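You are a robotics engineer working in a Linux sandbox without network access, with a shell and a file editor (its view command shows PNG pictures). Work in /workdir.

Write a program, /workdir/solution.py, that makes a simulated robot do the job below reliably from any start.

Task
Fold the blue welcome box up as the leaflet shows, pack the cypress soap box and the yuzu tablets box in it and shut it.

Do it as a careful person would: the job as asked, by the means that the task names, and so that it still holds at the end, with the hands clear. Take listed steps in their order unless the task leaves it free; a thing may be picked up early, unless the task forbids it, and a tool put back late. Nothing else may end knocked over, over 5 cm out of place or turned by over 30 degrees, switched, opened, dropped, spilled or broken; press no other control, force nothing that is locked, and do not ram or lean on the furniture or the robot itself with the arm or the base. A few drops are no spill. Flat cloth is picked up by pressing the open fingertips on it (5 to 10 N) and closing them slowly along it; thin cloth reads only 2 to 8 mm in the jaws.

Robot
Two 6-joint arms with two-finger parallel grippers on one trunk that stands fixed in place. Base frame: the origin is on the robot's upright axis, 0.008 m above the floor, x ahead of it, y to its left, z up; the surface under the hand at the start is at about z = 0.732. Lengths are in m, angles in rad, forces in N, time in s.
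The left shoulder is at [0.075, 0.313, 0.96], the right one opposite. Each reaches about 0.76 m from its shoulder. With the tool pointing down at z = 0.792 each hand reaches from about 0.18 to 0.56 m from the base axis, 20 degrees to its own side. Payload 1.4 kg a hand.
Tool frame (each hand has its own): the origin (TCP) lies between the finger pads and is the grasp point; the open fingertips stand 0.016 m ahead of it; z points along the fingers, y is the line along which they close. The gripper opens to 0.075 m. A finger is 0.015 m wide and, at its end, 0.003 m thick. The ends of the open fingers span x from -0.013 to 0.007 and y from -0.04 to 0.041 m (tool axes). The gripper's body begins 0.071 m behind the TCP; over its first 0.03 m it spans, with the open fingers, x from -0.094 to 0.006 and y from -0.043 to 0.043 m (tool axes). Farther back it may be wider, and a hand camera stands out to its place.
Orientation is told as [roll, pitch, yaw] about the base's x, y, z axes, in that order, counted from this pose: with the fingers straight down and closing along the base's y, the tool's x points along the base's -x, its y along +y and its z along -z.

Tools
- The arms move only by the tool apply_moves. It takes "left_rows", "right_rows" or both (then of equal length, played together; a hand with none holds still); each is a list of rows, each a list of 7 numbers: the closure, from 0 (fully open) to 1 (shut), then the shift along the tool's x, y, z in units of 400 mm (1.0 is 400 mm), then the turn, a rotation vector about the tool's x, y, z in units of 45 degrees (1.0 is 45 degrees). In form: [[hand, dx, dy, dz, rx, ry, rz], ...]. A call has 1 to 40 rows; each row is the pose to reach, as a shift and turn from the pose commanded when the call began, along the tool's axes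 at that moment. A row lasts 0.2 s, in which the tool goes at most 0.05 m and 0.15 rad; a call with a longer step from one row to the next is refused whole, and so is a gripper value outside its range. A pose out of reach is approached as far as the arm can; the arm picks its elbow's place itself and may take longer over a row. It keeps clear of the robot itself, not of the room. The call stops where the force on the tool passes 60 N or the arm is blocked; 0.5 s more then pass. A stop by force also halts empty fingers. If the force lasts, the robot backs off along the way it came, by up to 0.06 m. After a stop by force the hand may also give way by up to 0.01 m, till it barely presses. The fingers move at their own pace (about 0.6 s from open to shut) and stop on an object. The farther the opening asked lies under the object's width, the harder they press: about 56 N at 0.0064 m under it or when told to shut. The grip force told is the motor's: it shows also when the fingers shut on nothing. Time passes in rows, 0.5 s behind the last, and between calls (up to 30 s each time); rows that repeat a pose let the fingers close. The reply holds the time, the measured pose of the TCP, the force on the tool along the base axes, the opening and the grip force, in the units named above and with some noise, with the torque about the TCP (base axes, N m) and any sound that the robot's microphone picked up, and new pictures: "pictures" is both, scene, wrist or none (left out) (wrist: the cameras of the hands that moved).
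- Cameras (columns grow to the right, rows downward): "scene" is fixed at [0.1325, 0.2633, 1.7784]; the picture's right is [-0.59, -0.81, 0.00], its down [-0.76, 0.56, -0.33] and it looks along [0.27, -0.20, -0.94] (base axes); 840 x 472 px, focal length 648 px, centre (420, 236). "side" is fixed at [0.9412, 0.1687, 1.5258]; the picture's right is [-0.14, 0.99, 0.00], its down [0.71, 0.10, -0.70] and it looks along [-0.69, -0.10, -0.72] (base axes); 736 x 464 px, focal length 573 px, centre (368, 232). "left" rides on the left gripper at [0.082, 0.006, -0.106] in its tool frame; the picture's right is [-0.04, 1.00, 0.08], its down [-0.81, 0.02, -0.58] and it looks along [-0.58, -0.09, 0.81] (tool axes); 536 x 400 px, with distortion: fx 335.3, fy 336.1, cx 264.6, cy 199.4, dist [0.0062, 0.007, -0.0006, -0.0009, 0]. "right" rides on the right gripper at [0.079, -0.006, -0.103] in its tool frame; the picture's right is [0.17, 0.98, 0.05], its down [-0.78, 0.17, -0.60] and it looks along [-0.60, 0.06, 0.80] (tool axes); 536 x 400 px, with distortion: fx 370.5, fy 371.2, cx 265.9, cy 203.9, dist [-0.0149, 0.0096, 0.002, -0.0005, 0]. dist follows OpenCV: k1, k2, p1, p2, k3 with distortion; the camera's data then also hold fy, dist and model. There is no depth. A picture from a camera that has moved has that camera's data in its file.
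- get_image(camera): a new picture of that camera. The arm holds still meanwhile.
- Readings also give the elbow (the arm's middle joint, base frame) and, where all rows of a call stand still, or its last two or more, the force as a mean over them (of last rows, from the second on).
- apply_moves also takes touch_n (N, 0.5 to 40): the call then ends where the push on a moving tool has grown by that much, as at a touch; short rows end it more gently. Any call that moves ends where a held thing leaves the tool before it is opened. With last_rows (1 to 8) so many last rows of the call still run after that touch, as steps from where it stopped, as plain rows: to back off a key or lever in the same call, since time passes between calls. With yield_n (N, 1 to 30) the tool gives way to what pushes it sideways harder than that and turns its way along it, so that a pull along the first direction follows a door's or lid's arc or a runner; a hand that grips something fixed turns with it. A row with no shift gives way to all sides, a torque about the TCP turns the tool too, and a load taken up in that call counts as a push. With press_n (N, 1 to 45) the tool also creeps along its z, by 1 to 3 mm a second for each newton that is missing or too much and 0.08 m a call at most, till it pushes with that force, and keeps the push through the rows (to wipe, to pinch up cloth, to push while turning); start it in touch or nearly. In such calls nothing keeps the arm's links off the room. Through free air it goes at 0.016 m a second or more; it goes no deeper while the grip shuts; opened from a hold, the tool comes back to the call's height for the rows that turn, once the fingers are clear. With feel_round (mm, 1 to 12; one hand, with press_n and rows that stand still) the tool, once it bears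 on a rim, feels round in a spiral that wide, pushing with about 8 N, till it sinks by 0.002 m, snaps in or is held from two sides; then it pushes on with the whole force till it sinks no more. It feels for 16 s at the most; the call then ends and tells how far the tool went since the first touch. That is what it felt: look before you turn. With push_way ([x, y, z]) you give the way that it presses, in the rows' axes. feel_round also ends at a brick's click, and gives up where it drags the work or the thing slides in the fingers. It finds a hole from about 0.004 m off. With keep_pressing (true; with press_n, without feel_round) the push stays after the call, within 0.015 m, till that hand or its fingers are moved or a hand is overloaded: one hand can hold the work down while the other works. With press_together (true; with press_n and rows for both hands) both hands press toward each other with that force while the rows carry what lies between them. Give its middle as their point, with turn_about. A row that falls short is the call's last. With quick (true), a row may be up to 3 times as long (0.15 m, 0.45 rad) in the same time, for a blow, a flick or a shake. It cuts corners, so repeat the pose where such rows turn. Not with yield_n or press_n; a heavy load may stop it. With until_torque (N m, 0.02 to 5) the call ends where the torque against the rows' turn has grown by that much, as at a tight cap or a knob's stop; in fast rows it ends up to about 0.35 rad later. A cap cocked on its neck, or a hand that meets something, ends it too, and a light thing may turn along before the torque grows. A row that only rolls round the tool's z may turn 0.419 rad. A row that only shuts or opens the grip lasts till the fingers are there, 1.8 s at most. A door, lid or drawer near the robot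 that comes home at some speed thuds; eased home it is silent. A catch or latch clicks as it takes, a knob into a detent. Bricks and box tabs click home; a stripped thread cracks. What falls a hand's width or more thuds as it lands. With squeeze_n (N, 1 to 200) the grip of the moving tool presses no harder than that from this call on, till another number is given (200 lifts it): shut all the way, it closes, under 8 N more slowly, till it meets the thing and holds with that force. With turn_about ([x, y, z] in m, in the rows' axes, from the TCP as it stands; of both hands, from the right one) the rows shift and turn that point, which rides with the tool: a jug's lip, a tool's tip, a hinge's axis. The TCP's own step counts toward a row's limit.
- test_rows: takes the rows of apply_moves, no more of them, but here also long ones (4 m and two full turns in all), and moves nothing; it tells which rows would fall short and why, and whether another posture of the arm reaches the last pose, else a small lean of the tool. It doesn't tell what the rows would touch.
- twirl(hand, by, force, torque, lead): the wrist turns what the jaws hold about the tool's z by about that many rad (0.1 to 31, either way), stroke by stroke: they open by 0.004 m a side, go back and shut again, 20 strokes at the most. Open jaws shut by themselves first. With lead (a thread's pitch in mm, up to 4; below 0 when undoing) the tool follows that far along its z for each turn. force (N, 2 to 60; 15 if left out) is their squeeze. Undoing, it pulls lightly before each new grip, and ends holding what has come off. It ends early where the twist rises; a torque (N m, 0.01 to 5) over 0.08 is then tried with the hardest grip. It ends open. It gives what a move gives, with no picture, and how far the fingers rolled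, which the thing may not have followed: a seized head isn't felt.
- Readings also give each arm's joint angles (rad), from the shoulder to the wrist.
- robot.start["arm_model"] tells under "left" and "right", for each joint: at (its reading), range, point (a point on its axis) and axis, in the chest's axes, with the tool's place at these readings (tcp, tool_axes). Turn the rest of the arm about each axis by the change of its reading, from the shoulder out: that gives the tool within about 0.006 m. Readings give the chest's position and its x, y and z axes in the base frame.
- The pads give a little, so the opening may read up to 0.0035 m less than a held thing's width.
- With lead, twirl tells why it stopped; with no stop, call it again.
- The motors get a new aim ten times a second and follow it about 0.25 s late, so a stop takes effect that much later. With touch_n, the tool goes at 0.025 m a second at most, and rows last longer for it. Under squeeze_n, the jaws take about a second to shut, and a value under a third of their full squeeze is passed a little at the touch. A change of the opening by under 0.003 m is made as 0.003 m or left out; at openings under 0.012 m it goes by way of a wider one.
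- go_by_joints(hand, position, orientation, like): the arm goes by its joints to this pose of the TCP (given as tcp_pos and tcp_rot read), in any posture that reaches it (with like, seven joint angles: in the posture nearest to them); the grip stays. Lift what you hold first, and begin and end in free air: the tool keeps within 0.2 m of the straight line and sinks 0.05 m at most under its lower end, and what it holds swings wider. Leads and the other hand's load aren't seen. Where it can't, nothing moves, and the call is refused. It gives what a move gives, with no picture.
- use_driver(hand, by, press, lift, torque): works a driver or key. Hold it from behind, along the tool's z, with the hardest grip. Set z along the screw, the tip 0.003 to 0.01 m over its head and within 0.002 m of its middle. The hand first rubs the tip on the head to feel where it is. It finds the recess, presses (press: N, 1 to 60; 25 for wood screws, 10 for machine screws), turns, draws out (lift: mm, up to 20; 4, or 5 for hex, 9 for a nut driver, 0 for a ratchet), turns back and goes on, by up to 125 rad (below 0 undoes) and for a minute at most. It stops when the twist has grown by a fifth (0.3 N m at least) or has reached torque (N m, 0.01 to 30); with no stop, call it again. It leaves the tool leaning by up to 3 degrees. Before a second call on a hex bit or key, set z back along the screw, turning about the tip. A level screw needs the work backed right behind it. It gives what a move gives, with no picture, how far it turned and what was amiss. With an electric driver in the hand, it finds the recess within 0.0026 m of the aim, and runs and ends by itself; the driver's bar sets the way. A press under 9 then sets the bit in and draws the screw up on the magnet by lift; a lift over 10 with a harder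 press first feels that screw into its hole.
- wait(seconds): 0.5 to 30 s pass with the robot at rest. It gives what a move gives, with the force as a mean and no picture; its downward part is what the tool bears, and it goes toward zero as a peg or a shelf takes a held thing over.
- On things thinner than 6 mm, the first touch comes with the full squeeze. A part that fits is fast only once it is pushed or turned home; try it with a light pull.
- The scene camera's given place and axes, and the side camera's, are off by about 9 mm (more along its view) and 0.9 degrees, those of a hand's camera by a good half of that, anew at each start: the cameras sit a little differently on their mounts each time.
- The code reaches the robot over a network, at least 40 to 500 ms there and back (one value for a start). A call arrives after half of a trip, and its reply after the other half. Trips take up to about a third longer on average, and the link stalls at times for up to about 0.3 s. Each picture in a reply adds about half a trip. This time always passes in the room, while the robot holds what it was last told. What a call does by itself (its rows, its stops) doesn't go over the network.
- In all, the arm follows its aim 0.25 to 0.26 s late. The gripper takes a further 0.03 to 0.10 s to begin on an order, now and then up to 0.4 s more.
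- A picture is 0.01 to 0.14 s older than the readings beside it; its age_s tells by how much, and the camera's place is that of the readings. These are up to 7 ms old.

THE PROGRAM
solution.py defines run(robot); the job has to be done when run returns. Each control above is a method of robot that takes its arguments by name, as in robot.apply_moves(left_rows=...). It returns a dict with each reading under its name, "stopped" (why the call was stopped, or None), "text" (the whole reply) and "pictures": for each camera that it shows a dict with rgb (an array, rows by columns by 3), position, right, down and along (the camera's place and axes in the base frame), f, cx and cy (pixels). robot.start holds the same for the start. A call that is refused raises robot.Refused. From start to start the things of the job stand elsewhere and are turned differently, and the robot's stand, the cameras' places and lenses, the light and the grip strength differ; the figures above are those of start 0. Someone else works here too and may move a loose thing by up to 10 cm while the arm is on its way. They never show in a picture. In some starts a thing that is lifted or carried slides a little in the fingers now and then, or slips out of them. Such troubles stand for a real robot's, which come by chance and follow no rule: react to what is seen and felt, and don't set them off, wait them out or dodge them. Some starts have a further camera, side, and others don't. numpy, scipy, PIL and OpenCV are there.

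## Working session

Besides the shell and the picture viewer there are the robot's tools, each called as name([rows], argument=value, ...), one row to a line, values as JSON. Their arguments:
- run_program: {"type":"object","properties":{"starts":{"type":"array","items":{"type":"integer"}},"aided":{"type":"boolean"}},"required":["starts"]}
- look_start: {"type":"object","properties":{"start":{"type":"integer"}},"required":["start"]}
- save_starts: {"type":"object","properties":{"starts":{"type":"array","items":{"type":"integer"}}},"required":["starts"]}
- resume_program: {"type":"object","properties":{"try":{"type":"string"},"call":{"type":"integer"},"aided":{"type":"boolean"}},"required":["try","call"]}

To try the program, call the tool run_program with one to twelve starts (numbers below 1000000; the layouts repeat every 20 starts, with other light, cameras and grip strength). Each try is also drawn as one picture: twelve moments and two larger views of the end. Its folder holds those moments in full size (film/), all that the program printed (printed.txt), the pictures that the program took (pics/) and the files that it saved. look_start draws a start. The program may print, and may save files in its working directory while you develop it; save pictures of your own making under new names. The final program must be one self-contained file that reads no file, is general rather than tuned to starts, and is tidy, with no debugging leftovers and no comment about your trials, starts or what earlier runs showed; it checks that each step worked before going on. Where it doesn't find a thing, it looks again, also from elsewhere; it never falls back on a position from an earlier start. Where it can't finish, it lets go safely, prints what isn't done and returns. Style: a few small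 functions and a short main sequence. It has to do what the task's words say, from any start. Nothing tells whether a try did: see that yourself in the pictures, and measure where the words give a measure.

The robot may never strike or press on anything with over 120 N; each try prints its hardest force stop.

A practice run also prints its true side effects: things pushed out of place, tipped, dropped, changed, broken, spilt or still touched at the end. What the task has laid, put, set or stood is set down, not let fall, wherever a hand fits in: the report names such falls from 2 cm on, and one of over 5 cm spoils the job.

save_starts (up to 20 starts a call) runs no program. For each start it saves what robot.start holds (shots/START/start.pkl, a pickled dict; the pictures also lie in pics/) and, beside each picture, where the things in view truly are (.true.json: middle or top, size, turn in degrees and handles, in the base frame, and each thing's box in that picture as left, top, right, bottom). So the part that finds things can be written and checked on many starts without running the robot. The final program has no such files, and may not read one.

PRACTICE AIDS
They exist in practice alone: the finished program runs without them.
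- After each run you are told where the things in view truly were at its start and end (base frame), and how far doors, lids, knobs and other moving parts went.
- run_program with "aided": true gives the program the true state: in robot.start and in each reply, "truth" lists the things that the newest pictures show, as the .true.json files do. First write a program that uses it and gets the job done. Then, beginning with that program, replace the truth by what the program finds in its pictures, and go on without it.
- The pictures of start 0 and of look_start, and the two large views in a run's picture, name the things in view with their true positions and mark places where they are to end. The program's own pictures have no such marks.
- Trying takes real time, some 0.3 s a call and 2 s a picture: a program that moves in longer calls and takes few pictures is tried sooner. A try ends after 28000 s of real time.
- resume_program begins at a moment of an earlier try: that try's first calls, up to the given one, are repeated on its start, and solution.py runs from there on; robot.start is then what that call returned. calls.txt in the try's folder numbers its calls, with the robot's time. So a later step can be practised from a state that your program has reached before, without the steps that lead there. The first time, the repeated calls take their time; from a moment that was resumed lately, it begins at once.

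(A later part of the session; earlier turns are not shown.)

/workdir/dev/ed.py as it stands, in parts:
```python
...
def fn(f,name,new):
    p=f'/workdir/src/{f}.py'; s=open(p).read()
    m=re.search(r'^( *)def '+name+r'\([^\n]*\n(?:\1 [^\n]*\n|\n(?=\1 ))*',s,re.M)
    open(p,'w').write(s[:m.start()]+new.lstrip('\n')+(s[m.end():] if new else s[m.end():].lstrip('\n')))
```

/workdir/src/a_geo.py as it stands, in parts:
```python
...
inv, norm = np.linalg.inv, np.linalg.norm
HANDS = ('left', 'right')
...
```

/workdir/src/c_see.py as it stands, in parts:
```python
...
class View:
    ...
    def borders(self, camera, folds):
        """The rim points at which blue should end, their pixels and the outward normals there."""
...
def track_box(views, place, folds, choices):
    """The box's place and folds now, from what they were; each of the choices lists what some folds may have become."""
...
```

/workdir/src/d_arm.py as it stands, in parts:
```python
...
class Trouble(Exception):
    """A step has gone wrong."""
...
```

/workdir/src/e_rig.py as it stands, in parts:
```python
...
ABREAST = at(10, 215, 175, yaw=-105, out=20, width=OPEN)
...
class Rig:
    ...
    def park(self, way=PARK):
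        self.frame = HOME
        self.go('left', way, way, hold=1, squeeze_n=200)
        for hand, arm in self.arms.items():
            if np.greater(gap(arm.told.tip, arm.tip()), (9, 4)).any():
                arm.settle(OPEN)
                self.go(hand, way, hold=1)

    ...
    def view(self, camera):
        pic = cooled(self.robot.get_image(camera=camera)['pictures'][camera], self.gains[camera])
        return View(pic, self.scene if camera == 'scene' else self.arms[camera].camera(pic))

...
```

```bash
cd /workdir && cat src/g_fold.py
```

```text
# ---------------------------------------------------------------- folding the tray

TRAY = {name: 0. if name.endswith(('floor', 'lid', 'tuck', 'wing')) else 89.5 for name in PANELS}
CORNER = (6.5, 0, 0)  # the fingertip's edge on the camera's side
SLANT = dict(out=25, spot=CORNER)
NOTCH = np.array([[(111, 108, 0), (.35, 1, 0)]])  # where a fingertip can push the blank, and the way out from there
FLAP_EDGES = np.array([[(-49, 200, 0), (-1, 0, 0)], [(49, 200, 0), (1, 0, 0)], [(15, 221, 0), (0, 1, 0)]])


def cos(deg):
    return np.cos(np.radians(deg))


def sin(deg):
    return np.sin(np.radians(deg))


def on(panel, folds, *point):
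    """Where a point of a panel lies at these folds, and the panel's normal."""
    m = panel_poses(folds)[panel]
    return carry(m, point), m[:3, 2]


def riding(panel, folds, way):
    """A waypoint whose pose is given over the flat blank, carried along with a panel."""
    return panel_poses({**TRAY, **folds})[panel] @ way[0], way[1]


def attempt(rig, action, *args):
    """Carries an action out and leaves both hands parked; tells whether it ran to its end."""
    try:
        action(rig, *args)
        rig.park()
        return True
    except Trouble:
        rig.retreat()
        return False


def loose_parts(rig):
    """How the walls and the ears may stand now; while the lid is low, the box may as well rest on that."""
    folds = rig.folds
    if folds['back'] < 55:
        return [[{'back': deg, 'floor': tipped * deg} for deg in range(0, 55, 3) for tipped in (0, 1)]]
    walls = [angles(name, int(folds[name]) - 18, 102, 2) for name in ('back', 'front') if folds[name] > 45]
    ears = [angles(name, -48, 0, 6) if folds[name] < 45 else angles(name, 60, 99) for name in folds if 'ear' in name]
    return walls + ears if folds['right outer'] < 20 else []


def crease(rig, name, good, least, action, *args):
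    """Repeats an action till the fold stays at a good angle; it has to keep the least one."""
    for _ in range(12 if action is pry else 5):  # a finger that slips off a flat edge gains only a little each time
        if rig.folds[name] >= good:
            return
        if rig.folds['right outer'] < 20:
            square(rig)
        choices = *loose_parts(rig), angles(name, int(rig.folds[name]) - 9, 108, 2)
        if attempt(rig, action, *args):
            rig.folds[name] = good + 5
        rig.look(*choices)
    if rig.folds[name] < least:
        raise Trouble(f'the {name} flap stays at only {rig.folds[name]:.0f} degrees')


def slide(rig, choice):
    """Pushes the box by its edges, with fingertips that are kept a hair above the table, on which they would jam."""
    def edge_point(hand, edge, s, away=0.):
        return carry(rig.own(hand, between(rig.place, goal, s)), edge[0] + away * edge[1])

    def pulled(hand, edge):
        start, outside, end = (edge_point(hand, edge, *step) for step in ((0, 0), (0, 1), (1, 0)))
        return (end - start) @ (outside - start)

    def touch(hand, s, away=0.):
        x, y, z = edge_point(hand, edges[hand], s, away)
        back = np.interp(norm(HOME[:2, 3] + (x, y) - SHOULDER), (349, 650), (-15, 52))
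        if choice is NOTCH:
            return at(x, y, z, yaw=0, back=max(3, back), spot=CORNER)
        return at(x, y, z, back=back - np.interp(HOME[0, 3] + x, (170, 215), (27, 0)), **SLANT)  # clear of the stand

    def trails():
        return np.array([rig.trail(hand) for hand in HANDS])

    rig.frame, goal = HOME, pose(p=(rig.goal, 0 if choice is NOTCH else np.clip(rig.place[1, 3], -30, 30), TABLE))
    edges = {hand: min(choice, key=lambda edge: pulled(hand, edge)) for hand in HANDS}
    length = max(norm(edge_point(hand, edge, 1) - edge_point(hand, edge, 0)) for hand, edge in edges.items())
    rig.go('left', *([shifted(touch(hand, 0, 12), 0, z / 3, z) for z in (80, 12, 0)] for hand in HANDS))
    rig.go('left', *(pushing(touch(hand, 0, 12), 0, 0, -6) for hand in HANDS))
    levels, lifts, end = 1 - trails()[:, 2], -1 - trails()[:, 2], 1 + 6 / length
    for step in [(0, 6)] + [(s, 0) for s in np.linspace(0, end, 2 + int(length / 8))]:
        rig.go('left', *(shifted(touch(hand, *step), 0, 0, lift) for hand, lift in zip(HANDS, lifts)))
        lifts += .8 * (levels - lifts + trails()[:, 2]) + np.maximum(norm(trails()[:, :2], axis=1) - 9, 0) / 4
    rig.go('left', *([shifted(touch(hand, end, 6), 0, z / 3, z) for z in (15, 80)] for hand in HANDS))


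def square(rig):
    """Brings the box to where it is to be worked on."""
    flat = rig.folds['back'] < 8
    for _ in range(5):
        if rig.in_place(1 if flat else (1, 2, 1)):
            return
        near = rig.place[0, 3] - 200 * abs(rig.place[1, 0]) < 260  # a hand hardly fits between such a box and the stand
        attempt(rig, slide, NOTCH if flat or near and rig.folds['back'] < 25 else FLAP_EDGES)
        rig.look(*loose_parts(rig))
    if not rig.in_place(3):
        raise Trouble('the box does not slide into place')


def hold(rig, hand, way):
    """Presses the box on the table."""
    touch = pushing(way, 0, 0, 0)
    rig.go(hand, [shifted(touch, 0, 50, 110), shifted(touch, 0, 0, 11)])
    rig.go(hand, [touch, way], step=6)


def let_go(rig, hand):
    rig.go(hand, [shifted(rig.here(hand), *shift) for shift in ((0, 0, 0), (0, 0, 15), (0, 50, 110))], step=25)


def flap_hold(drag=0.):
    return at(0, 170, CARD, out=40, width=OPEN, spot=CORNER, push=(drag, 0, -30))


def pry(rig, hand, x, y):
    """Starts a crease: one finger pins the floor at x, y while the other grips the flap's cut edge and levers it up."""
    def way(tilt, z, span=OPEN, force=0.):
        way = at(x, y, z, back=np.sign(x) * tilt, spot=(0, -np.sign(x) * span / 2, 0), push=(0, 0, -force))
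        return opened(way, OPEN if span == OPEN else 20)

    level = -np.degrees(CARD / OPEN)
    rig.go(hand, [way(level, 110), way(level, 12)])
    rig.go(hand, [way(level, CARD), way(level, CARD, OPEN, 36)], step=4)
    rig.go(hand, way(level, CARD, 71, 36), hold=4, squeeze_n=22)
    rig.go(hand, [way(tilt, CARD, 71 - tilt ** 2 / 450, 36) for tilt in range(5, 36, 5)], hold=10)
    loose = min(OPEN, rig.arms[hand].width + 8)  # jaws that open wide would catch the lid's wing
    rig.go(hand, [way(27, CARD, 69, 30), opened(way(27, CARD, 69, 30), loose)], hold=4)
    rig.go(hand, [opened(way(27, z, 69), loose) for z in (CARD, 40)] + [way(0, 110)], step=15, squeeze_n=200)


def back_way(deg, force=0.):
    """A finger behind the lid's wing; while that is low, it also bears on the wing's edge, turned away from the leaflet."""
    reach, drop = np.interp(deg, (40, 70, 90, 130, 170), (148, 145, 145, 132, 130)), np.interp(deg, (90, 130), (15, 0))
    swing = np.interp(deg, (40, 70), (20, 0))
    return at(51.5 + reach * cos(deg), 98, reach * sin(deg) - drop, out=50 - swing / 5, swing=swing,
              push=force * ry(-deg) @ (np.interp(deg, (30, 54), (-3, 0)), 0, 1))


def fold_back(rig, hand, end):
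    """Swings the back wall to that angle, by the lid."""
    if rig.folds['back'] < 32:
        start, under = 14, [(160, 175, 110), (184, 160, 20), (206, 98, 18), (189, 98, 18)]
    else:
        start, under = 30, [(120, 210, 110), (160, 180, 40), (186, 98, 40)]
    hold(rig, OTHER[hand], flap_hold())
    rig.go(hand, [at(*p, out=46, swing=20) for p in ((30, 210, 140), *under)])
    rig.go(hand, [back_way(deg, 1.5) for deg in range(start, end + 1, 8)], hold=25)
    rig.go(hand, [back_way(deg) for deg in np.linspace(end, .8 * end - 42, 8)])
    rig.go(hand, [at(120, 210, rig.here(hand)[0][2, 3] + 17, out=50), at(80, 215, 150, out=45), PARK])
    let_go(rig, OTHER[hand])


def fold_front(rig, hand):
    """Swings the front wall over, with a finger under its edge."""
    def way(deg, force=0.):
        return at(-54 - 58 * cos(deg), -50, 58 * sin(deg) - np.interp(deg, (15, 45), (12, 9)), **SLANT,
                  back=np.interp(deg, (30, 90), (18, 0)), push=(force, 0, force * cos(deg) / 2))

    hold(rig, OTHER[hand], flap_hold())
    rig.go(hand, [shifted(way(15), *shift) for shift in ((0, 120, 120), (-6, 0, 50), (-6, 0, 0))])
    rig.go(hand, [way(deg, 3) for deg in range(15, 96, 8)], flap_hold(-3), step=5)
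    rig.go(hand, [at(-32, -50, 48, **SLANT, push=(4, 0, 0)), wall_way(-1, 135, 3)], step=5)
    press_home(rig, hand, -1, 149)


def wall_way(s, deg, force=0.):
    """A fingertip on the outside of the back wall (s = 1) or of the front wall."""
    return at(s * (51.5 + 46 * cos(deg) + 3 * sin(deg)), 25 if s > 0 else -50, 1.5 + 46 * sin(deg) - 1.5 * cos(deg), **SLANT,
              push=(-s * force * sin(deg), 0, force * cos(deg)))


def to_wall(s, y=25):
    behind, before = ((20, 215, 150), (150, 200, 120), (150, 130, 45), (150, y, 45)), ((-95, 0, 110), (-95, -50, 45))
    return [at(*p, **SLANT) for p in (behind if s > 0 else before)]


def press_home(rig, hand, s, deg):
    """Presses a wall that leans inward down to that angle till its crease has set, and takes both hands away."""
    force = 4.
    for _ in range(6):
        rig.go(hand, wall_way(s, deg, force), flap_hold(4 * s), step=5, hold=3)
        force = np.clip(force + np.clip(rig.trail(hand) @ wall_way(s, deg, 1)[1][1:], -7, 7), 0, 34)
    back = [wall_way(s, deg) for deg in range(135, 110 if s > 0 else 70, -10)]
    rig.go(hand, [wall_way(s, 135, 3), *back, *to_wall(s)[::-1], PARK], flap_hold())
    let_go(rig, OTHER[hand])


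def press_wall(rig, hand, s):
    """Presses a wall that stands up far over, so that it springs back to upright."""
    hold(rig, OTHER[hand], flap_hold())
    rig.go(hand, to_wall(s))
    rig.go(hand, [wall_way(s, deg, 3) for deg in range(115 if s > 0 else 75, 136, 10)], flap_hold(3 * s))
    press_home(rig, hand, s, 154)


def raise_walls(rig):
    crease(rig, 'back', 13, 9, pry, 'left', 36, 104)
    crease(rig, 'back', 32, 25, fold_back, 'left', 94)  # high enough to clear the leaflet, low enough for the next pry
    rig.goal = HOME[0, 3]
    crease(rig, 'front', 13, 9, pry, 'right', -38, 45)
    crease(rig, 'back', 60, 50, fold_back, 'left', 142)
    crease(rig, 'front', 55, 55, fold_front, 'left')
    crease(rig, 'front', 81, 72, press_wall, 'left', -1)
    crease(rig, 'back', 80, 76, press_wall, 'left', 1)


def fold_ear(rig, hand, wall):
    """Swings an ear in from below, while the other hand's open jaws hold the floor and keep the walls upright."""
    def way(deg, force=0., reach=36.):
        point, normal = on(f'left {wall} ear', {wall: rig.folds[wall], f'left {wall} ear': deg}, s * 68, 90 + reach, -3)
        return at(*point, yaw=80, out=22, back=np.interp(deg, (0, 150), (25, 30 if s > 0 else -15)),
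                  push=force * normal if deg < 90 else (0, -force, 0))

    s, start = 1 if wall == 'back' else -1, min(-35, rig.folds[f'{hand} {wall} ear'] - 28)
    hold(rig, OTHER[hand], at(4, 37, 9, out=35, back=13, width=54, spot=CORNER, push=(0, 0, -34)))
    rig.look(hands=[hand])
    rig.go(hand, [shifted(way(start), 0, 80, 100), shifted(way(start + 10, 0, 70), 0, 0, 20), way(start)])
    rig.go(hand, [way(deg, 2) for deg in (*range(-15, 136, 15), 152)], hold=20)
    rig.go(hand, [way(deg) for deg in (130, 110, 90, 70)] + [shifted(way(70), 0, 70, 60), PARK])
    let_go(rig, OTHER[hand])


def fold_ears(rig):
    for hand, wall in 2 * list(product(HANDS, ('back', 'front'))):  # the second round is for ears that were knocked back
        crease(rig, f'{hand} {wall} ear', 78, 70, fold_ear, hand, wall)


def grip_front(rig, hand, grip=at(-53, 45, 25, out=30, back=2)):
    """Takes the front wall between the jaws, sets it upright and, if need be, the box straight."""
    wide = opened(shifted(grip, 1.5 - 45 * cos(rig.folds['front']), 0, 0), 30)
    rig.go(hand, [shifted(wide, 0, 50, 90), wide])
    rig.go(hand, opened(wide, 0), hold=3, squeeze_n=30)
    rig.go(hand, grip)
    if not rig.in_place():
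        rig.frame = rig.place = HOME
        rig.go(hand, grip, step=10)
    rig.go(hand, pushing(grip, 0, 0, -10))
    rig.folds['front'] = 90.
    rig.look(hands=[OTHER[hand]])


def free_front(rig, hand):
    wide = opened(shifted(rig.here(hand), -5, 0, 0), 20)
    rig.go(hand, rig.here(hand), hold=2)
    rig.go(hand, [wide] * 3 + [shifted(wide, 0, 20, 70 - wide[0][2, 3]), shifted(wide, -30, 140, 70), PARK], squeeze_n=200)


def lift_way(deg, force=0.):
    """A finger's flank under the edge of the side flap."""
    point, normal = on('left outer', {'left outer': deg}, -30, 214.6, -1.5)
    width = np.interp(deg, (35, 85), (0, 68))
    return at(*point, yaw=0, lean=18, out=min(45, 100 - deg), width=width, spot=(6.5, -5.5 - width / 2, -22),
              push=force * (normal + (deg < 55) * rx(90) @ normal))


def roll_way(deg, width=68.):
    """One fingertip on the inner wall as it turns over the upright outer wall, which stands between the jaws."""
    top = min(88, .85 * deg)
    point, normal = on('left inner', {'left outer': 90, 'left top': top, 'left inner': deg - top}, -30, 196, -2)
    return at(*point, yaw=0, lean=18, out=np.interp(deg, (0, 60), (10, 0)), width=width, spot=(6.5, -width / 2, 0),
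              push=2.5 * normal)


def astride(y, z, width, force=0., out=0.):
    """The jaws astride a side wall, with the outer fingertip at y and z."""
    return at(-28, y, z, yaw=0, lean=18, out=out, width=width, spot=(6.5, width / 2, 0), push=(0, 0, -force))


TO_SIDE = [at(-40, 200, 130, yaw=0), astride(105, 90, 30), astride(105, 12, 30)]


def lift_side(rig, hand):
    """Gets a finger under a side flap, while the other hand lifts the box, and creases the flap."""
    grip = rig.here(OTHER[hand])
    rig.go(hand, [shifted(lift_way(12.5), 0, 40, z) for z in (80, 0)], shifted(grip, 0, 0, 36))
    rig.go(hand, lift_way(12.5), step=15)
    rig.go(hand, [lift_way(15, 1), lift_way(25, 1)], [grip, pushing(grip, 0, 0, -14)], step=10)
    rig.go(hand, [lift_way(deg, 1) for deg in (35, 45, 55, 65, 75)], hold=5)
    rig.go(hand, [lift_way(55), shifted(lift_way(35), 0, 30, 0), shifted(lift_way(35), 0, 30, 70)])


def flatten_wing(rig, hand):
    """Takes a wing of the lid that is bent into the side flap's way by its faces and turns it back."""
    def way(deg, width=0.):
        return riding('left wing', {**rig.folds, 'left wing': deg}, at(172, 108, 0, out=20, back=-90, width=width))

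    now = rig.folds[hand + ' wing']
    rig.go(hand, [shifted(way(now, 44), 0, 20, 50), way(now, 44), way(now, 16)], hold=2)
    rig.go(hand, way(now), hold=3, squeeze_n=30)
    rig.go(hand, [way(deg) for deg in np.linspace(now, -20 - now / 2, 8)], hold=20)
    rig.go(hand, [way(0), *[way(0, 44)] * 3, shifted(way(0, 44), 0, 20, 50), PARK], squeeze_n=200)
    rig.folds[hand + ' wing'] = 0.


def turn_side_over(rig, hand):
    """Turns a creased side flap up and over, whether it is still straight or has been rolled before."""
    outer = rig.folds[hand + ' outer']
    if rig.folds[hand + ' top'] + rig.folds[hand + ' inner'] < 55:
        rig.go(hand, [shifted(lift_way(15), 0, y, z) for y, z in ((40, 90), (40, 0), (0, 0))])
        rig.go(hand, [lift_way(deg, 1) for deg in (25, 35, 45, 55, 65, 75, 85, 90)])
        rig.go(hand, [roll_way(deg) for deg in range(15, 91, 15)])
        rig.go(hand, [roll_way(105), roll_way(120)])
        rig.go(hand, [roll_way(deg, width) for deg, width in np.linspace((120, 62), (135, 37), 5)])
    else:
        rig.go(hand, [astride(180, z, OPEN, out=45) for z in (110, 46 * sin(outer))])
        rig.go(hand, [astride(95 + 48 * cos(deg), 47 * sin(deg), OPEN, out=45) for deg in np.linspace(outer, 92, 4)], step=10)
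        rig.go(hand, [*[astride(93, 47, 50, out=45)] * 3, astride(93, 47, 50, out=20),
                      roll_way(108, 47), roll_way(122, 43), roll_way(135, 37)], step=6)
    rig.go(hand, [astride(96, 30, 24, 2)] * 3 + [astride(96, 14, 27, 4)], step=6, hold=3)
    if rig.trail(hand)[2] < -10:
        raise Trouble('the inner wall does not go down')


def side_states(hand):
    """How a side flap may stand: rolled, straight or sprung back."""
    sprung = [(outer, *rest) for outer in range(0, 71, 5) for rest in ((0, 0), (35, 5), (55, 18), (55, 60), (30, 62))]
    return [dict(zip((hand + ' outer', hand + ' top', hand + ' inner'), state)) for state in [(90, 90, 90)] + sprung]


def draw_down(rig, hand):
    """Pinches a rolled side and slides down it, which draws its tab into the slot."""
    rig.go(hand, astride(97, 15, 14), hold=2)
    for squeeze in (9, 13, 18):  # the lightest grip that closes the wall slides best
        if rig.arms[hand].width > 10.5:
            rig.go(hand, opened(astride(96, 15, 12), 0), hold=4, squeeze_n=squeeze)
    for force in (28, 37, 46):
        if 'click' not in rig.heard:
            rig.go(hand, opened(astride(96, 8, 12, force), 0), step=2, hold=8)
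    rig.go(hand, opened(astride(96, 10, 12), 0))
    rig.go(hand, [TO_SIDE[-1]] * 2 + TO_SIDE[::-1] + [PARK], squeeze_n=200)


def roll_side(rig, hand):
    """Rolls a side flap over the ears and pinches it."""
    rig.heard = ''
    grip_front(rig, OTHER[hand])
    if rig.folds[hand + ' outer'] < 22:
        lift_side(rig, hand)
    if rig.folds[OTHER[hand] + ' outer'] < 82:  # the ear of a leaning wall stands too high for the roll
        upright = [at(120, 210, 135, out=50), *(back_way(deg) for deg in (58, 70, 84, 97))]
        rig.go(hand, upright, hold=3)
        rig.go(hand, upright[::-1], step=15)
    rig.go(hand, PARK)
    rig.look(angles('back', 66, 96), side_states(hand), angles(hand + ' wing', 0, 84, 12), hands=[hand])
    if rig.folds['back'] < 77:
        raise Trouble('the back wall leans too far')
    if rig.folds[hand + ' wing'] > 9:
        flatten_wing(rig, hand)
    turn_side_over(rig, hand)
    rig.go(hand, opened(astride(96, 15, 12), 0), hold=8, squeeze_n=50)
    if not 6 < rig.arms[hand].width < 13:
        raise Trouble('the side wall does not close up')
    draw_down(rig, hand)
    free_front(rig, OTHER[hand])


def seat(rig, hand):
    """Presses a rolled side down, so that its tab clicks home."""
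    if 'click' not in rig.heard:
        rig.go(hand, TO_SIDE)
        draw_down(rig, hand)
    top = at(-10, 87, 61, back=15)
    above = [shifted(top, -20, 60, 50), shifted(top, 0, 0, 35), shifted(top, 0, 0, 9)]
    rig.go(hand, above)
    rig.go(hand, pushing(top, 0, 0, -28), step=6, hold=3)
    rig.go(hand, [top, *above[::-1]])


def roll_sides(rig):
    for hand in ('right', 'left'):
        rig.heard, seated = '', rig.folds[hand + ' outer'] > 82
        for _ in range(6):
            if not seated:
                action = seat if rig.folds[hand + ' outer'] > 82 else roll_side
                attempt(rig, action, hand)
                rig.look(side_states(hand))
                seated = action == seat and rig.folds[hand + ' outer'] > 82 and 'click' in rig.heard
        if not seated:
            raise Trouble(f'the tab of the {hand} side has not clicked home')
    rig.folds = dict(TRAY)
```

```bash
cd /workdir && cat src/h_pack.py src/i_shut.py src/z_main.py
```

```text
# ---------------------------------------------------------------- handling the small boxes

def nearer_hand(item):
    return 'left' if item.place[1, 3] > 0 else 'right'


def facing(hand, item):
    """The frame at a small box whose x points away from that hand's shoulder."""
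    x, y = item.place[:2, 3] - SHOULDER * (1, SIDE[hand])
    return pose(rz(np.degrees(np.arctan2(y, x))), item.place[:3, 3])


def grasp_room(rig, hand, grasp):
    return min(rig.room(hand, at(0, 0, z, **grasp)) for z in (5, 60))


def best_grasp(rig, hand, item):
    """Makes the item's frame that of the next moves; gives the yaw and the leans that reach it best."""
    def ease(grasp):
        room = min(8, grasp_room(rig, hand, grasp))
        return room - abs(grasp['lean'] - 12) / 10 - abs(grasp['out']) / 3 - at(0, 0, 0, **grasp)[0][:3, 0] @ forward

    rig.frame = item.place
    forward = rig.own(hand, np.eye(4))[:3, 0]
    return max((dict(yaw=yaw, lean=lean, out=out) for yaw in (0, 180) for lean in (0, 12, 22, 32)
                for out in (0, -8, 8)), key=ease)


def look_closely(rig, hand, item, ways, reach):
    """Finds a small box anew from the first of these waypoints that shows all of it, drawn back as far as that needs."""
    corners = carry(item.place, list(product((-52, 52), (-32, 32), (0, HEIGHT))))
    ways = [shifted(way, *back * way[0][:2, 0], 0) for back in range(0, 61, 10) for way in ways]
    rig.go(hand, max(ways, key=lambda way: (min(3, rig.room(hand, way)), rig.sees(hand, way, corners))), hold=1)
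    found = find_items(rig.view(hand), item.place[:3, 3], reach)
    if not found:
        raise Trouble('a small box is no longer where it was')
    return found[0]


def draw_near(rig, hand, item):
    """Rakes a small box toward the shoulder, with the fingertips behind it; gives it as it should lie then."""
    rig.frame = facing(hand, item)
    behind = np.abs(rig.own(hand, item.place)[0, :2]) @ item.size / 2 + 20
    path = (-20, 60), (behind, 30), (behind, -2), (behind - 100, -2), (behind - 90, 15), (behind - 100, 70)
    rig.go(hand, [at(x, 0, z, yaw=0, lean=38, width=30, spot=CORNER) for x, z in path], step=10)
    return item._replace(place=pose(p=-80 * rig.frame[:3, 0]) @ item.place)


def come_over(rig, hand, item):
    """Finds a small box anew from high above it, and draws it near if it lies too far off for a grip."""
    high = [at(-45 - 1.5 * lean, 0, 130, yaw=0, lean=lean, width=OPEN) for lean in (0, 10, 20, 30)]
    for _ in range(3):
        rig.frame = facing(hand, item)
        item = look_closely(rig, hand, item, high, 120)
        if norm(item.place[:2, 3]) < 500 or grasp_room(rig, hand, best_grasp(rig, hand, item)) > 0:
            return item
        item = draw_near(rig, hand, item)
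    raise Trouble('a small box stays out of reach')


def take(rig, hand, item):
    """Grips a small box across its width, looking at it twice on the way down; gives the hand's lean."""
    item = come_over(rig, hand, item)
    item = look_closely(rig, hand, item, [at(0, 0, 60, width=OPEN, **best_grasp(rig, hand, item))], 35)
    grasp = best_grasp(rig, hand, item)
    rig.go(hand, [at(0, 0, z, width=OPEN, **grasp) for z in (60, 5)], step=15)
    if item.size[0] < 1.7 * item.size[1]:  # the stubby soap box is solid and heavy
        rig.go(hand, opened(rig.here(hand), 0), hold=6, squeeze_n=8)
    else:
        grip_gently(rig, hand)
    carry_to(rig, hand, [at(0, 0, 26, **grasp)])
    return grasp['lean']


def grip_gently(rig, hand):
    """Narrows the jaws bit by bit till they hold, each time from afar, as their own steps would crush a carton."""
    for width in np.arange(51.5, 38, -.1):
        rig.go(hand, opened(rig.here(hand), width + 6), hold=1, squeeze_n=200)
        rig.go(hand, opened(rig.here(hand), width), hold=2, squeeze_n=3)
        if rig.arms[hand].grip > 2.3:
            return


def carry_to(rig, hand, ways, step=25.):
    rig.go(hand, [opened(way, rig.arms[hand].told.effort[0]) for way in ways], step=step)
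    if not rig.arms[hand].holds_item():
        raise Trouble('a small box is not in the jaws')


def set_down(rig, hand, way):
    """Lowers what the hand holds till it rests, and lets it go."""
    carry_to(rig, hand, [shifted(way, 0, 0, 12), way] + [pushing(way, 0, 0, -2)] * 3, step=12)
    loose = opened(way, rig.arms[hand].width + 7)
    rig.go(hand, [loose] * 4 + [shifted(loose, 0, 0, 90)], step=20, squeeze_n=200)


def flat_goal(rig):
    """Where the flat blank is to lie: as near to HOME as the leaflet, which stands somewhere behind it, surely allows."""
    ways = np.array([rz(deg)[:, 0] for deg in range(-22, 23, 2)]).T
    behind = np.maximum((np.vstack(outlines(rig.place, {})) @ ways).max(0), 530)
    room = (behind - (np.vstack(outlines(np.eye(4), {})) @ ways).max(0)) / ways[0]
    return min(HOME[0, 3], room.min())


def work_area(rig, x):
    """How far each cell of MAP is from where the blank and the hands will pass."""
    free = np.ones(MAP.shape[:2], np.uint8)
    for s in np.linspace(0, 1, 12):
        for p in outlines(between(rig.place, pose(p=(x, 0, TABLE)), s), {}):
            cv2.fillConvexPoly(free, cells(p), 0)
    for near, far, side in ((x - 110, 480, 200), (x - 55, 435, 215), (325, 375, 260), (x, max(x + 261, 575), 135)):
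        cv2.fillConvexPoly(free, cells(np.array([(near, -side, 0), (near, side, 0), (far, side, 0), (far, -side, 0)])), 0)
    return CELL * cv2.distanceTransform(free, cv2.DIST_L2, 5)


def in_the_way(item, area, margin):
    points = [(a * item.size[0], b * item.size[1], 0) for a in (-.5, 0, .5) for b in (-.5, .5)]
    columns, rows = cells(carry(item.place, points)).T
    return area[rows, columns].min() < margin


def bare_table(view, distance):
    """How far each cell of MAP is from the table's rim and from other things than the small box at that distance."""
    colours, wood, pale = (cv2.blur(view.from_above(m, TABLE), (3, 3)) for m in surfaces(view))
    ring, table = (distance > 60) & (distance < 90), wood * pale > .3
    if table[ring].mean() < .3:
        return np.zeros_like(wood)
    change = colours - np.median(colours[ring & table], 0)
    steep = cv2.morphologyEx(colours, cv2.MORPH_GRADIENT, np.ones((3, 3))).max(2)
    odd = ((np.ptp(change, axis=2) > .2) | (np.abs(change.mean(2)) > .4) | (steep > .1)) & (distance > 62)
    _, marks, sizes, _ = cv2.connectedComponentsWithStats(np.uint8(odd))
    room = CELL * cv2.distanceTransform(np.uint8(~odd | (sizes[marks, cv2.CC_STAT_AREA] < 150)), cv2.DIST_L2, 5)
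    _, patches = cv2.connectedComponents(np.uint8(room > 12))
    return room * (patches == patches.flat[distance.argmin()])


def free_spot(rig, hand, item, area):
    """A place near a small box that is clear of everything and of the work area, and easy to reach."""
    distance, reach = (norm(MAP[..., :2] - p, axis=2) for p in (item.place[:2, 3], SHOULDER * (1, SIDE[hand])))
    room = np.maximum(*(bare_table(rig.view(camera), distance) for camera in ('scene', hand)))
    clearance = cv2.erode(np.minimum(room, area), np.ones(np.int32(item.size / CELL)))
    merit = np.minimum(clearance, 30) - 100 * (clearance < 12) - distance / 20 - np.maximum(np.abs(reach - 370) - 110, 0) / 4
    if merit.max() < -20:
        raise Trouble('there is no free place for a small box that is in the way')
    return pose(p=MAP.reshape(-1, 3)[merit.argmax()] + (0, 0, TABLE))


def set_aside(rig, item, area):
    hand = nearer_hand(item)
    spot, lean = free_spot(rig, hand, item, area), take(rig, hand, item)
    rig.frame = spot
    carry_to(rig, hand, [at(0, 0, 24, yaw=0, lean=lean)])
    set_down(rig, hand, at(0, 0, 5, yaw=0, lean=lean))


def make_room(rig):
    """Sets the small boxes aside where they are in the way."""
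    rig.goal = flat_goal(rig)
    area = work_area(rig, rig.goal)
    for margin in range(13, 0, -2):
        items = [item for item in spot_items(rig, 2) if in_the_way(item, area, margin)]
        if not items:
            rig.park()
            rig.look()
            return
        attempt(rig, set_aside, items[0], area)
    raise Trouble('a small box stays in the way')


def put_in(rig, item, level):
    """Lays a small box in the tray, on so many others; the hand leans back, so that the wrist clears the open lid."""
    hand = nearer_hand(item)
    lean = take(rig, hand, item)
    rig.frame = rig.place
    carry_to(rig, hand, [at(20, 310, 30, yaw=-20, lean=lean), at(-25, 235, 30, lean=lean)])
    rig.look(hands=[])
    carry_to(rig, hand, [at(0, y, 92, lean=lean, back=14) for y in (200, 0)])
    set_down(rig, hand, at(12, 0, CARD + 11 + level * HEIGHT, lean=lean, back=14))
    rig.go(hand, shifted(rig.here(hand), -15, 150, 20))


def contents(rig):
    """The colour in the middle of the tray, apart from its brightness."""
    view = rig.view('scene')
    points = carry(rig.place, [[(x, y, 25) for x in range(-10, 31, 2) for y in range(-30, 31, 2)]])
    colour = np.median(sample(surfaces(view)[0], project(view.pic, view.camera, points))[0], 0)
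    return colour - colour.mean()


def pack(rig):
    packed = 0
    for _ in range(8):
        item = min(spot_items(rig, 2 - packed), key=lambda i: i.size[0])
        before = contents(rig)
        attempt(rig, put_in, item, packed)
        rig.look()
        packed += int(norm(contents(rig) - before) > .12)
        if packed == 2:
            return
    raise Trouble('a small box could not be put in')


# ---------------------------------------------------------------- shutting

RIDGE = -15.  # the lid is led from a little beyond its middle, toward the holding hand, about which the box would turn


def fold_wing(rig, hand):
    """Sweeps a wing round with one finger and pinches it toward the lid, which the other finger backs."""
    def way(deg, force=0., inset=0.):
        reach = np.interp(deg, (60, 130), (125, 120)) - inset
        point, normal = on('left wing', {**TRAY, 'left wing': deg}, 163, reach, -2.5)
        width = np.interp(deg, (90, 135), (60, 55.5 - point[0]))
        return at(*point, out=60, width=width, spot=(-5, -width / 2, 0), push=force * normal * (deg > now - 10))

    now = rig.folds[hand + ' wing']
    grip_front(rig, OTHER[hand])
    rig.go(hand, [shifted(way(-25), -30, 90, 30), shifted(way(-25), 0, 40, 15), way(-25)])
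    for arc in ((0, 15, 30, 45), (60, 75, 90), (105, 120, 135)):
        rig.go(hand, [way(deg, np.interp(deg, (45, 105, 120, 135), (5, 3, 3, 2))) for deg in arc])
    rig.go(hand, [way(150, 1), way(167)], hold=20)
    rig.go(hand, [way(deg, 0, 7) for deg in (145, 130, 115, 100, 80)])
    rig.go(hand, [shifted(way(80), 0, 60, 20), PARK])
    free_front(rig, OTHER[hand])


def holds_side(rig, hand):
    """Whether a finger that presses hard on the top of a side wall is still up there."""
    return rig.trail(hand)[2] < 13.5


def fold_tuck(rig, hand):
    """Takes the tuck flap by its faces and turns it over."""
    def way(deg, lid=0., reach=22., width=0.):
        return riding('tuck', {'tuck': deg, 'lid': lid}, at(209 + reach, 30, 0, out=20, back=-90, width=width))

    now = rig.folds['tuck'], rig.folds['lid']
    rig.go(hand, [shifted(way(*now, 40, 50), 0, 120, 10), way(*now, 40, 50), way(*now, 22, 50)])
    rig.go(hand, way(*now, 22, 16), hold=2)
    rig.go(hand, way(*now), hold=3, squeeze_n=30)
    for deg in np.linspace(now[0] + 10, 95, 8):
        rig.go(hand, way(deg, -deg / 7.5), hold=20 if deg == 95 else 0)
        if not holds_side(rig, OTHER[hand]):
            raise Trouble('the holding finger has slipped off')
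    rig.go(hand, [way(deg, (58 - deg) / 2.9) for deg in np.linspace(95, 58, 4)], hold=1)
    rig.go(hand, [way(58, 0, 22, 30)] * 3 + [way(58, 0, 70, 30), way(20, 0, 70, 30)], squeeze_n=200)
    rig.folds.update(lid=1., tuck=50.)


def ridge_way(lid, tuck, slack, force=0., reach=34.):
    """The open jaws astride the fold between the lid and the tuck flap, with the near fingertip on the flap."""
    point, normal = on('tuck', {**TRAY, 'back': 91, 'lid': lid, 'tuck': tuck}, 209 + reach, RIDGE, -CARD / 2)
    tilt = np.interp(lid, (0, 25), (np.interp(tuck, (60, 110), (-5, 5)), 30))
    width = (reach * sin(tuck) + CARD / 2) / cos(tilt) + slack
    return at(*point, out=20, back=lid - tilt, width=width, spot=(6.5, -width / 2, 0), push=force * normal)


def lower_ridge(rig, hand):
    """Leads the lid down by the tuck flap, which the fingertip's distance from the hinge keeps bent just far enough."""
    lid, lead = 18, np.zeros(3)
    for _ in range(24):
        rig.go(hand, shifted(ridge_way(lid, np.interp(lid, (18, 30, 45), (98, 102, 110)), 6.5, 4), *lead))
        miss = (rig.trail(hand) - lead) * (1, 0, 1)
        lead, lid = np.clip(lead + .7 * miss, -20, 20), lid + 5 * (norm(miss) < 5)
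        if lid > 68:
            return
    raise Trouble('the lid does not come down')


def lid_way(deg, force=0., width=65., tilt=0.):
    """The far fingertip on the lid."""
    point, normal = on('lid', {**TRAY, 'lid': deg}, 175.5, RIDGE, -2)
    return at(*point, out=20, back=tilt, width=width, spot=(6.5, width / 2, 0), push=force * normal)


def hold_side(rig, hand):
    """Presses the box on the table by the top of a side wall, out of the lid's way; lightly first, in case of a miss."""
    for y in (88, 85.5, 91):
        top = at(0, y, 61, yaw=0, out=40, width=OPEN, spot=(0, -OPEN / 2, 0))
        hold(rig, hand, pushing(top, 0, 0, -9))
        if rig.trail(hand)[2] < 7:
            rig.go(hand, [pushing(top, 0, 0, -force) for force in range(12, 35, 2)])
            if holds_side(rig, hand):
                rig.look(hands=[OTHER[hand]])
                return
        let_go(rig, hand)
        rig.look(hands=[OTHER[hand]])
    raise Trouble('the finger does not find the top of the side wall')


def open_lid(rig, hand):
    """Pushes a lid whose tuck flap has missed back up, and beyond, so that it stays upright."""
    def way(lid):
        edge = on('tuck', {**TRAY, 'lid': lid, 'tuck': rig.folds['tuck']}, 261, 10, 0)[0]
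        return at(*edge - (3, 0, 14), out=20, push=(2, 0, 0))

    hold_side(rig, OTHER[hand])
    ways = [way(lid) for lid in np.linspace(rig.folds['lid'] + 5, -42, 12)]
    rig.go(hand, [shifted(ways[0], -30, 0, z) for z in (70, 0)])
    rig.go(hand, ways, hold=20)
    rig.go(hand, [*ways[:-6:-1], shifted(ways[-5], -90, 0, 20), PARK])
    let_go(rig, OTHER[hand])


def press_lid(rig, hand, *approach):
    """Presses the lid home, once its tuck flap is in, till its crease has set, and eases off."""
    rig.go(hand, [*approach, lid_way(90, 5)])
    rig.go(hand, lid_way(90, 12), hold=100)
    rig.go(hand, [*(lid_way(90, force) for force in range(10, -1, -2)), shifted(lid_way(90), 0, 0, 15)], step=.7)
    rig.go(hand, shifted(lid_way(90), 0, 0, 100))


def close_lid(rig, hand):
    """Brings the lid down with the tuck flap bent in, so that it passes behind the front wall."""
    hold_side(rig, OTHER[hand])
    if rig.folds['tuck'] < 40:
        fold_tuck(rig, hand)
    else:
        rig.go(hand, shifted(ridge_way(0, 30, 35), 0, 120, 30))
    rig.go(hand, [ridge_way(rig.folds['lid'], deg, slack, reach=39) for deg, slack in ((30, 35), (48, 20))])
    rig.go(hand, [ridge_way(lid, deg, 12, force, 37) for lid, deg, force in ((5, 60, 3), (9, 75, 4), (11, 90, 4))], step=8)
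    lower_ridge(rig, hand)
    rig.go(hand, lid_way(73, 3, 38, 28), step=1)
    rig.go(hand, lid_way(76, 4, 44, 15), step=1)
    rig.go(hand, lid_way(82, 4), step=1.5)
    press_lid(rig, hand)
    let_go(rig, OTHER[hand])


def shut(rig):
    states = [{'lid': lid, 'tuck': tuck} for lid in range(-9, 94, 3) for tuck in (0, 40, 55, 70, min(105, 178 - lid))]
    for _ in range(5):
        if rig.folds['lid'] < 20:
            for hand in HANDS:
                crease(rig, hand + ' wing', 89, 78, fold_wing, hand)
            attempt(rig, close_lid, 'right')
        elif rig.folds['lid'] < 62:
            attempt(rig, open_lid, 'right')
        else:
            attempt(rig, press_lid, 'right', shifted(lid_way(90), 0, 0, 100))
        rig.look(states)
        if rig.folds['lid'] > 87:
            return
    raise Trouble(f"the lid stands open by {90 - rig.folds['lid']:.0f} degrees")


# ---------------------------------------------------------------- the job

STEPS = [('finding the box', calibrate), ('making room', make_room), ('raising the front and back walls', raise_walls),
         ('folding the ears in', fold_ears), ('rolling the side walls', roll_sides), ('packing', pack),
         ('shutting the lid', shut)]


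def run(robot):
    rig = Rig(robot)
    for n, (_, step) in enumerate(STEPS):
        try:
            step(rig)
        except (Trouble, robot.Refused) as trouble:
            print(f"Stopped, since {trouble}. Not done: {', '.join(name for name, _ in STEPS[n:])}.")
            with suppress(Trouble, robot.Refused):
                rig.retreat()
            return
    print('The box is folded, packed and shut.')
```

```bash
cd /workdir && cat dev/ed.py && cat dev/hook.py
```

```text
import re
def sub(f,*pairs):
    p=f'/workdir/src/{f}.py' if '/' not in f else f; s=open(p).read()
    for a,b in pairs:
        assert s.count(a)==1,(a,s.count(a)); s=s.replace(a,b)
    open(p,'w').write(s)
def fn(f,name,new):
    p=f'/workdir/src/{f}.py'; s=open(p).read()
    m=re.search(r'^( *)def '+name+r'\([^\n]*\n(?:\1 [^\n]*\n|\n(?=\1 ))*',s,re.M)
    open(p,'w').write(s[:m.start()]+new.lstrip('\n')+(s[m.end():] if new else s[m.end():].lstrip('\n')))


# ================================================================ DEV HOOK
import pickle, time, glob, sys, os, traceback
np.set_printoptions(precision=1, suppress=True, linewidth=200)
TN = {'front': 'front wall', 'back': 'back wall', 'lid': 'lid', 'tuck': 'tuck flap'}
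for _h in HANDS:
    TN.update({f'{_h} {a}': f'{_h} {b}' for a, b in (('front ear', 'front ear'), ('back ear', 'back ear'), ('outer', 'outer wall'), ('top', 'wall top'), ('inner', 'inner wall'), ('wing', 'lid wing'))})
SL = "slide"
KNOWN = ('time', 'left_', 'right_', 'left joints', 'right joints', 'chest', 'taken', 'stops so far')
def ints(v): return ','.join(str(int(round(x))) for x in v)
def short(k): return ''.join(w[0] for w in k.split()) if ' ' in k else k
def xyw(m): return np.r_[m[:2, 3], to_vec(m[:3, :3])[2]]
class D:
    log, truth, n, W, rig, shown, lines, states, t0 = [], {}, 0, None, None, {}, [], {}, time.time()
def say(s, level=0):
    D.lines.append((level, D.n, s))
    with open('trace.txt', 'a') as f: f.write(f"{level} {D.n} {s}\n")
def where():
    f = sys._getframe(); o = []
    while f:
        if f.f_code.co_name not in ('where', 'note', 'call', 'play', 'go', 'view', 'run', 'attempt', 'dev_attempt', 'dev_play', 'dev_look', '<listcomp>', '<genexpr>', '<dictcomp>', 'carry_to'):
            return f'{f.f_code.co_name}+{f.f_lineno - f.f_code.co_firstlineno}'
        f = f.f_back
def tfolds(): return {'floor': D.truth.get('blue welcome box', {}).get('tilt', 0), **{k: D.truth.get('blue welcome box ' + v, {}).get('now', 0.) for k, v in TN.items()}}
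def tpose(name, deg=0):
    t = D.truth.get(name)
    if t is None: return None
    m = pose(rz(t['yaw'] + deg), (*1000 * np.array(t['centre'][:2]), TABLE))
    return m if D.W is None else D.W @ m
def tbox(): return tpose('blue welcome box', 90)
class Proxy:
    def __init__(self, robot): self._r, self.start, self.Refused = robot, robot.start, robot.Refused; self.note(robot.start)
    def note(self, reply):
        for t in reply.get('truth') or []: D.truth[t['name']] = t
        for l in reply['text'].split('\n'):
            if not l.startswith(KNOWN): say(f"! {where()} {l.replace('out of reach, approached as far as the arm can', '')[:140]}", int('left the tool' in l))
    def __getattr__(self, k):
        def call(**a):
            if k == 'apply_moves' and any(where().startswith(p) for p in PICS): a['pictures'] = 'both'
            r = getattr(self._r, k)(**a); D.n += 1; self.note(r); D.reply = r
            return r
        return call
def record(rig, kind, **k):
    D.log.append(dict(kind=kind, n=D.n, tag=where(), frame=rig.frame, place=rig.place, folds=dict(rig.folds), tbox=tbox(), tfolds=tfolds(), items={n: (tpose(n), D.truth[n]) for n in D.truth if n.endswith(('soap box', 'tablets box'))},
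                      qs={h: a.q for h, a in rig.arms.items()}, ws={h: a.width for h, a in rig.arms.items()}, **k))
_play, _view, _look, _attempt, _spot, _find, _fb = Rig.play, Rig.view, Rig.look, attempt, spot_items, find_items, find_blank
def dev_play(rig, rows, options):
    last = rows[:40][-1]
    try: return _play(rig, rows, options)
    finally:
        record(rig, 'move')
        for c, p in (D.reply.get('pictures') or {}).items():
            if c != 'side': record(rig, 'pic', cam=c, pic=p, camera=rig.scene if c == 'scene' else rig.arms[c].camera(p))
        f = tfolds(); ch = {k: v for k, v in f.items() if abs(v - D.shown.get(k, 0)) > 1.5}; D.shown.update(ch)
        e = ' '.join(f"{h[0]} {ints(rig.own(h, a.tip())[:2, 3])},{rig.own(h, a.tip())[2, 3]:.{int(where().startswith(SL))}f} e{ints((rig.own(h, a.tip()) - rig.own(h, last[h].tip))[:3, 3])}" + (f" w{a.width:.0f}" if abs(a.width - last[h].effort[0]) > 2 else '') for h, a in rig.arms.items() if h in last)
        b = xyw(inv(rig.place) @ tbox()) if D.truth and D.W is not None else [0]
        say(f"{where()} {' '.join(f'{short(k)}={v:.0f}' for k, v in ch.items())}|{'box ' + ints(b) if max(map(abs, b)) > 2.5 else ''}| {e}" + ''.join(f' {f[k] if k in f else D.reply[k]:.1f}' for k in FINE), 1)
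def dev_view(rig, camera):
    v = _view(rig, camera); record(rig, 'pic', cam=camera, pic=v.pic, camera=v.camera); D.log[-1]['tag'] = sys._getframe(1).f_code.co_name + ' ' + sys._getframe(2).f_code.co_name
    return v
def dev_look(rig, *choices, hands=HANDS):
    before = rig.place, dict(rig.folds); t = time.time()
    try: _look(rig, *choices, hands=hands)
    finally:
        record(rig, 'look', before=before, choices=choices, hands=hands); f = tfolds(); names = {k for c in choices for d in c for k in d} - {'floor'}
        if D.truth: say(f"  look {ints(xyw(rig.place))} e{ints(xyw(inv(tbox()) @ rig.place))} " + ' '.join(f'{short(k)}{f[k]:.0f}{v - f[k]:+.0f}' for k, v in rig.folds.items() if k in names or abs(v - f[k]) > (4 if ' ' not in k else 15) or abs(f[k] - D.lastf.get(k, 0)) > 4))
        else: say(f"  look {ints(xyw(rig.place))} " + ' '.join(f'{short(k)}{v:.0f}' for k, v in rig.folds.items() if k in names))
        D.lastf = f
D.lastf = {}
def snapshot(rig):
    D.states[D.n] = pickle.dumps(dict(time=D.reply.get('time'), step=D.step, W=D.W, truth=D.truth, rig={k: v for k, v in vars(rig).items() if k not in ('robot', 'arms')}, arms={h: dict(vars(a), told=tuple(a.told), lens=dict(a.lens, rgb=np.zeros((*a.lens['rgb'].shape[:2], 0)))) for h, a in rig.arms.items()}))
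def dev_attempt(rig, action, *args):
    if action.__name__ == STOP: raise SystemExit
    snapshot(rig); say(f"{action.__name__} {' '.join(str(a) for a in args if isinstance(a, (str, int)))}")
    def act(*a):
        try: action(*a)
        except Trouble as e: say(f'TROUBLE {e}'); raise
    o = _attempt(rig, act, *args)
    if ONCE: raise SystemExit
    if action.__name__ in ('put_in', 'set_aside', 'close_lid') and D.truth:
        say('  ' + ' '.join(f"{n[0]} {ints(xyw(inv(tbox()) @ tpose(n)))} z{1000 * (t['foot_top_z'][0] - D.truth['blue welcome box']['foot_top_z'][0]):.0f} t{t['tilt']}" for n, t in D.truth.items() if n.endswith(('soap box', 'tablets box'))))
    return o
def item_text(i):
    T = [tpose(n) for n in D.truth if n.endswith(('soap box', 'tablets box'))]
    e = min((xyw(inv(t) @ i.place) for t in T), key=lambda e: norm(e[:2])) if T else None
    return f"{i.score:.2f}@{ints(i.place[:2, 3])}" + (f" e{ints([*e[:2], (e[2] + 90) % 180 - 90])}" if e is not None and norm(e[:2]) < 40 else '')
def spot_items(rig, count):
    o = _spot(rig, count); say('  spot ' + ' | '.join(map(item_text, o))); return o
def find_items(view, centre, reach, *a):
    o = _find(view, centre, reach, *a)
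    if reach < 200: say('  near ' + ' | '.join(map(item_text, o[:2])))
    return o
_contents = contents
def contents(rig):
    o = _contents(rig); say('  near c' + ints(100 * o)); return o
def find_blank(rig):
    _fb(rig); say(f'blank {ints(xyw(rig.place))}')
Rig.play, Rig.view, Rig.look, attempt = dev_play, dev_view, dev_look, dev_attempt
def run(robot):
    first = 0
    try:
        if 'arm_model' in robot.start and not RESUME: rig = Rig(Proxy(robot))
        else:
            S = pickle.load(open(glob.glob(f'/workdir/runs/{RESUME[0]}*')[0] + '/states.pkl', 'rb')); s = pickle.loads(S[RESUME[1]])
            rig = Rig.__new__(Rig); rig.goal = 380.; vars(rig).update(s['rig']); rig.arms = {}; D.W, D.truth, D.n, first = s['W'], s['truth'], RESUME[1], s['step']; D.reply = robot.start; D.shown = tfolds()
            for h, v in s['arms'].items(): rig.arms[h] = Arm.__new__(Arm); vars(rig.arms[h]).update(v, told=Row(*v['told']))
            rig.robot = Proxy(robot); rig.folds.update(FIX)
            for h, a in rig.arms.items():
                if not hasattr(a, 'lens'): a.lens = rig.view(h).pic; a.eye = pose(p=(0, 0, -TIP)) @ a.bracket(a.lens)
        D.rig, D.step = rig, first
        if DO: exec(DO, {**globals(), 'rig': rig}); raise SystemExit
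        for D.step in range(first, len(STEPS)):
            STEPS[D.step][1](rig)
            if D.step == 0:
                if D.truth: D.W = rig.place @ inv(tbox())
                say('cal ' + ' '.join(f'{ints(a.offsets)} m{ints(a.mount[:3, 3])}' for a in rig.arms.values()) + (f' W{ints(xyw(inv(HOME) @ D.W @ HOME))}' if D.truth else '')); snapshot(rig)
        say('DONE')
    except Trouble as e: say(f'FAILED {e}')
    except SystemExit: say('STOP')
    except Exception: say('CRASH ' + traceback.format_exc()[-700:].replace('\n', ' // '))
    finally:
        print(D.lines[-1][2], round(time.time() - D.t0), 's')
        pickle.dump(D.states, open('states.pkl', 'wb'))
        pickle.dump(dict(log=D.log, arms={h: dict(vars(a), told=None) for h, a in D.rig.arms.items()}), open('log.pkl', 'wb'))
FIX, ONCE, FINE, DO = {}, False, (), None
```

```bash
cd /workdir && cp -r src keep/src_132 && python3 - <<'E'
import sys; sys.path.insert(0,'dev')
from ed import *
fn('e_rig','look','''
    def recognise(self, views, choices, share):
        """Whether the views show that share of the box's borders; if so, its frame becomes that of the next moves."""
        place, folds, count = track_box(views, self.place, self.folds, choices)
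        seen = count > share * sum(len(view.borders(inv(place) @ view.camera, folds)[0]) for view in views)
        if seen:
            self.frame, self.place, self.folds = place, place, folds
        return seen

    def look(self, *choices, hands=HANDS):
        """Sees where the box is and how it is folded; parked hands look again from abreast where that is needed."""
        views, parked = [self.view(camera) for camera in ('scene', *hands)], hands == HANDS
        faint = self.folds['front'] > 45 and any({'front', 'lid'} & set(choice[0]) for choice in choices)
        if not faint and self.recognise(views, choices, .25 if parked else .1):  # a hand at work hides a part of the box
            return
        if parked:
            self.park(ABREAST)  # only from here do an upright front wall and a low lid stand out against the table
            views += [self.view(hand) for hand in HANDS]
            self.park()
        if not (parked and self.recognise(views, choices, .25)):
            raise Trouble('the box is not to be seen')
''')
E
grep -n "def look" -A16 src/e_rig.py; grep -n "rig.look(" src/*.py; cat dev/ends.py; df -h /workdir | tail -1; free -m
```

```text
176:    def look(self, *choices, hands=HANDS):
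177-        """Sees where the box is and how it is folded; parked hands look again from abreast where that is needed."""
178-        views, parked = [self.view(camera) for camera in ('scene', *hands)], hands == HANDS
179-        faint = self.folds['front'] > 45 and any({'front', 'lid'} & set(choice[0]) for choice in choices)
180-        if not faint and self.recognise(views, choices, .25 if parked else .1):  # a hand at work hides a part of the box
181-            return
182-        if parked:
183-            self.park(ABREAST)  # only from here do an upright front wall and a low lid stand out against the table
184-            views += [self.view(hand) for hand in HANDS]
185-            self.park()
186-        if not (parked and self.recognise(views, choices, .25)):
187-            raise Trouble('the box is not to be seen')
188-
189-
190-def angles(name, low, high, step=3):
191-    return [{name: deg} for deg in range(low, high + 1, step)]
192-
src/g_fold.py:62:        rig.look(*choices)
src/g_fold.py:106:        rig.look(*loose_parts(rig))
src/g_fold.py:227:    rig.look(hands=[hand])
src/g_fold.py:250:    rig.look(hands=[OTHER[hand]])
src/g_fold.py:355:    rig.look(angles('back', 66, 96), side_states(hand), angles(hand + ' wing', 0, 84, 12), hands=[hand])
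src/g_fold.py:387:                rig.look(side_states(hand))
src/h_pack.py:166:            rig.look()
src/h_pack.py:178:    rig.look(hands=[])
src/h_pack.py:198:        rig.look()
src/i_shut.py:84:                rig.look(hands=[OTHER[hand]])
src/i_shut.py:87:        rig.look(hands=[OTHER[hand]])
src/i_shut.py:141:        rig.look(states)
import glob,cv2,numpy as np,sys
O=[]
for d in sorted(glob.glob(f'/workdir/runs/{sys.argv[1]}_*')):
    if len(glob.glob(d+'/pics/*_right.png'))<5: continue
    f=max(glob.glob(d+'/pics/*_right.png'),key=lambda f:int(f.split('/')[-1].split('_')[0]))
    im=cv2.imread(f); c=im.astype(float); m=((c[...,0]-c[...,2])/(c.sum(2)+30)>.1).astype(np.uint8)
    n,l,s,ce=cv2.connectedComponentsWithStats(cv2.dilate(m,np.ones((5,5)))); x,y=ce[1+s[1:,4].argmax()]
    o=cv2.resize(cv2.getRectSubPix(im,(180,165),(float(x),float(y))),None,fx=2,fy=2,interpolation=cv2.INTER_CUBIC)
    o=(255*(o/255.)**.65).astype(np.uint8)[::-1,::-1].copy(); cv2.putText(o,d[-3:],(3,16),0,.6,(0,255,255),2); O.append(o)
while len(O)%4: O.append(O[0]*0)
cv2.imwrite('/workdir/v/m.png',np.vstack([np.hstack(O[i:i+4]) for i in range(0,len(O),4)]))
/dev/vda        252G  4.4G   77G   6% /
               total        used        free      shared  buff/cache   available
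Mem:            3983         288        3768          13         102        3695
Swap:              0           0           0
```

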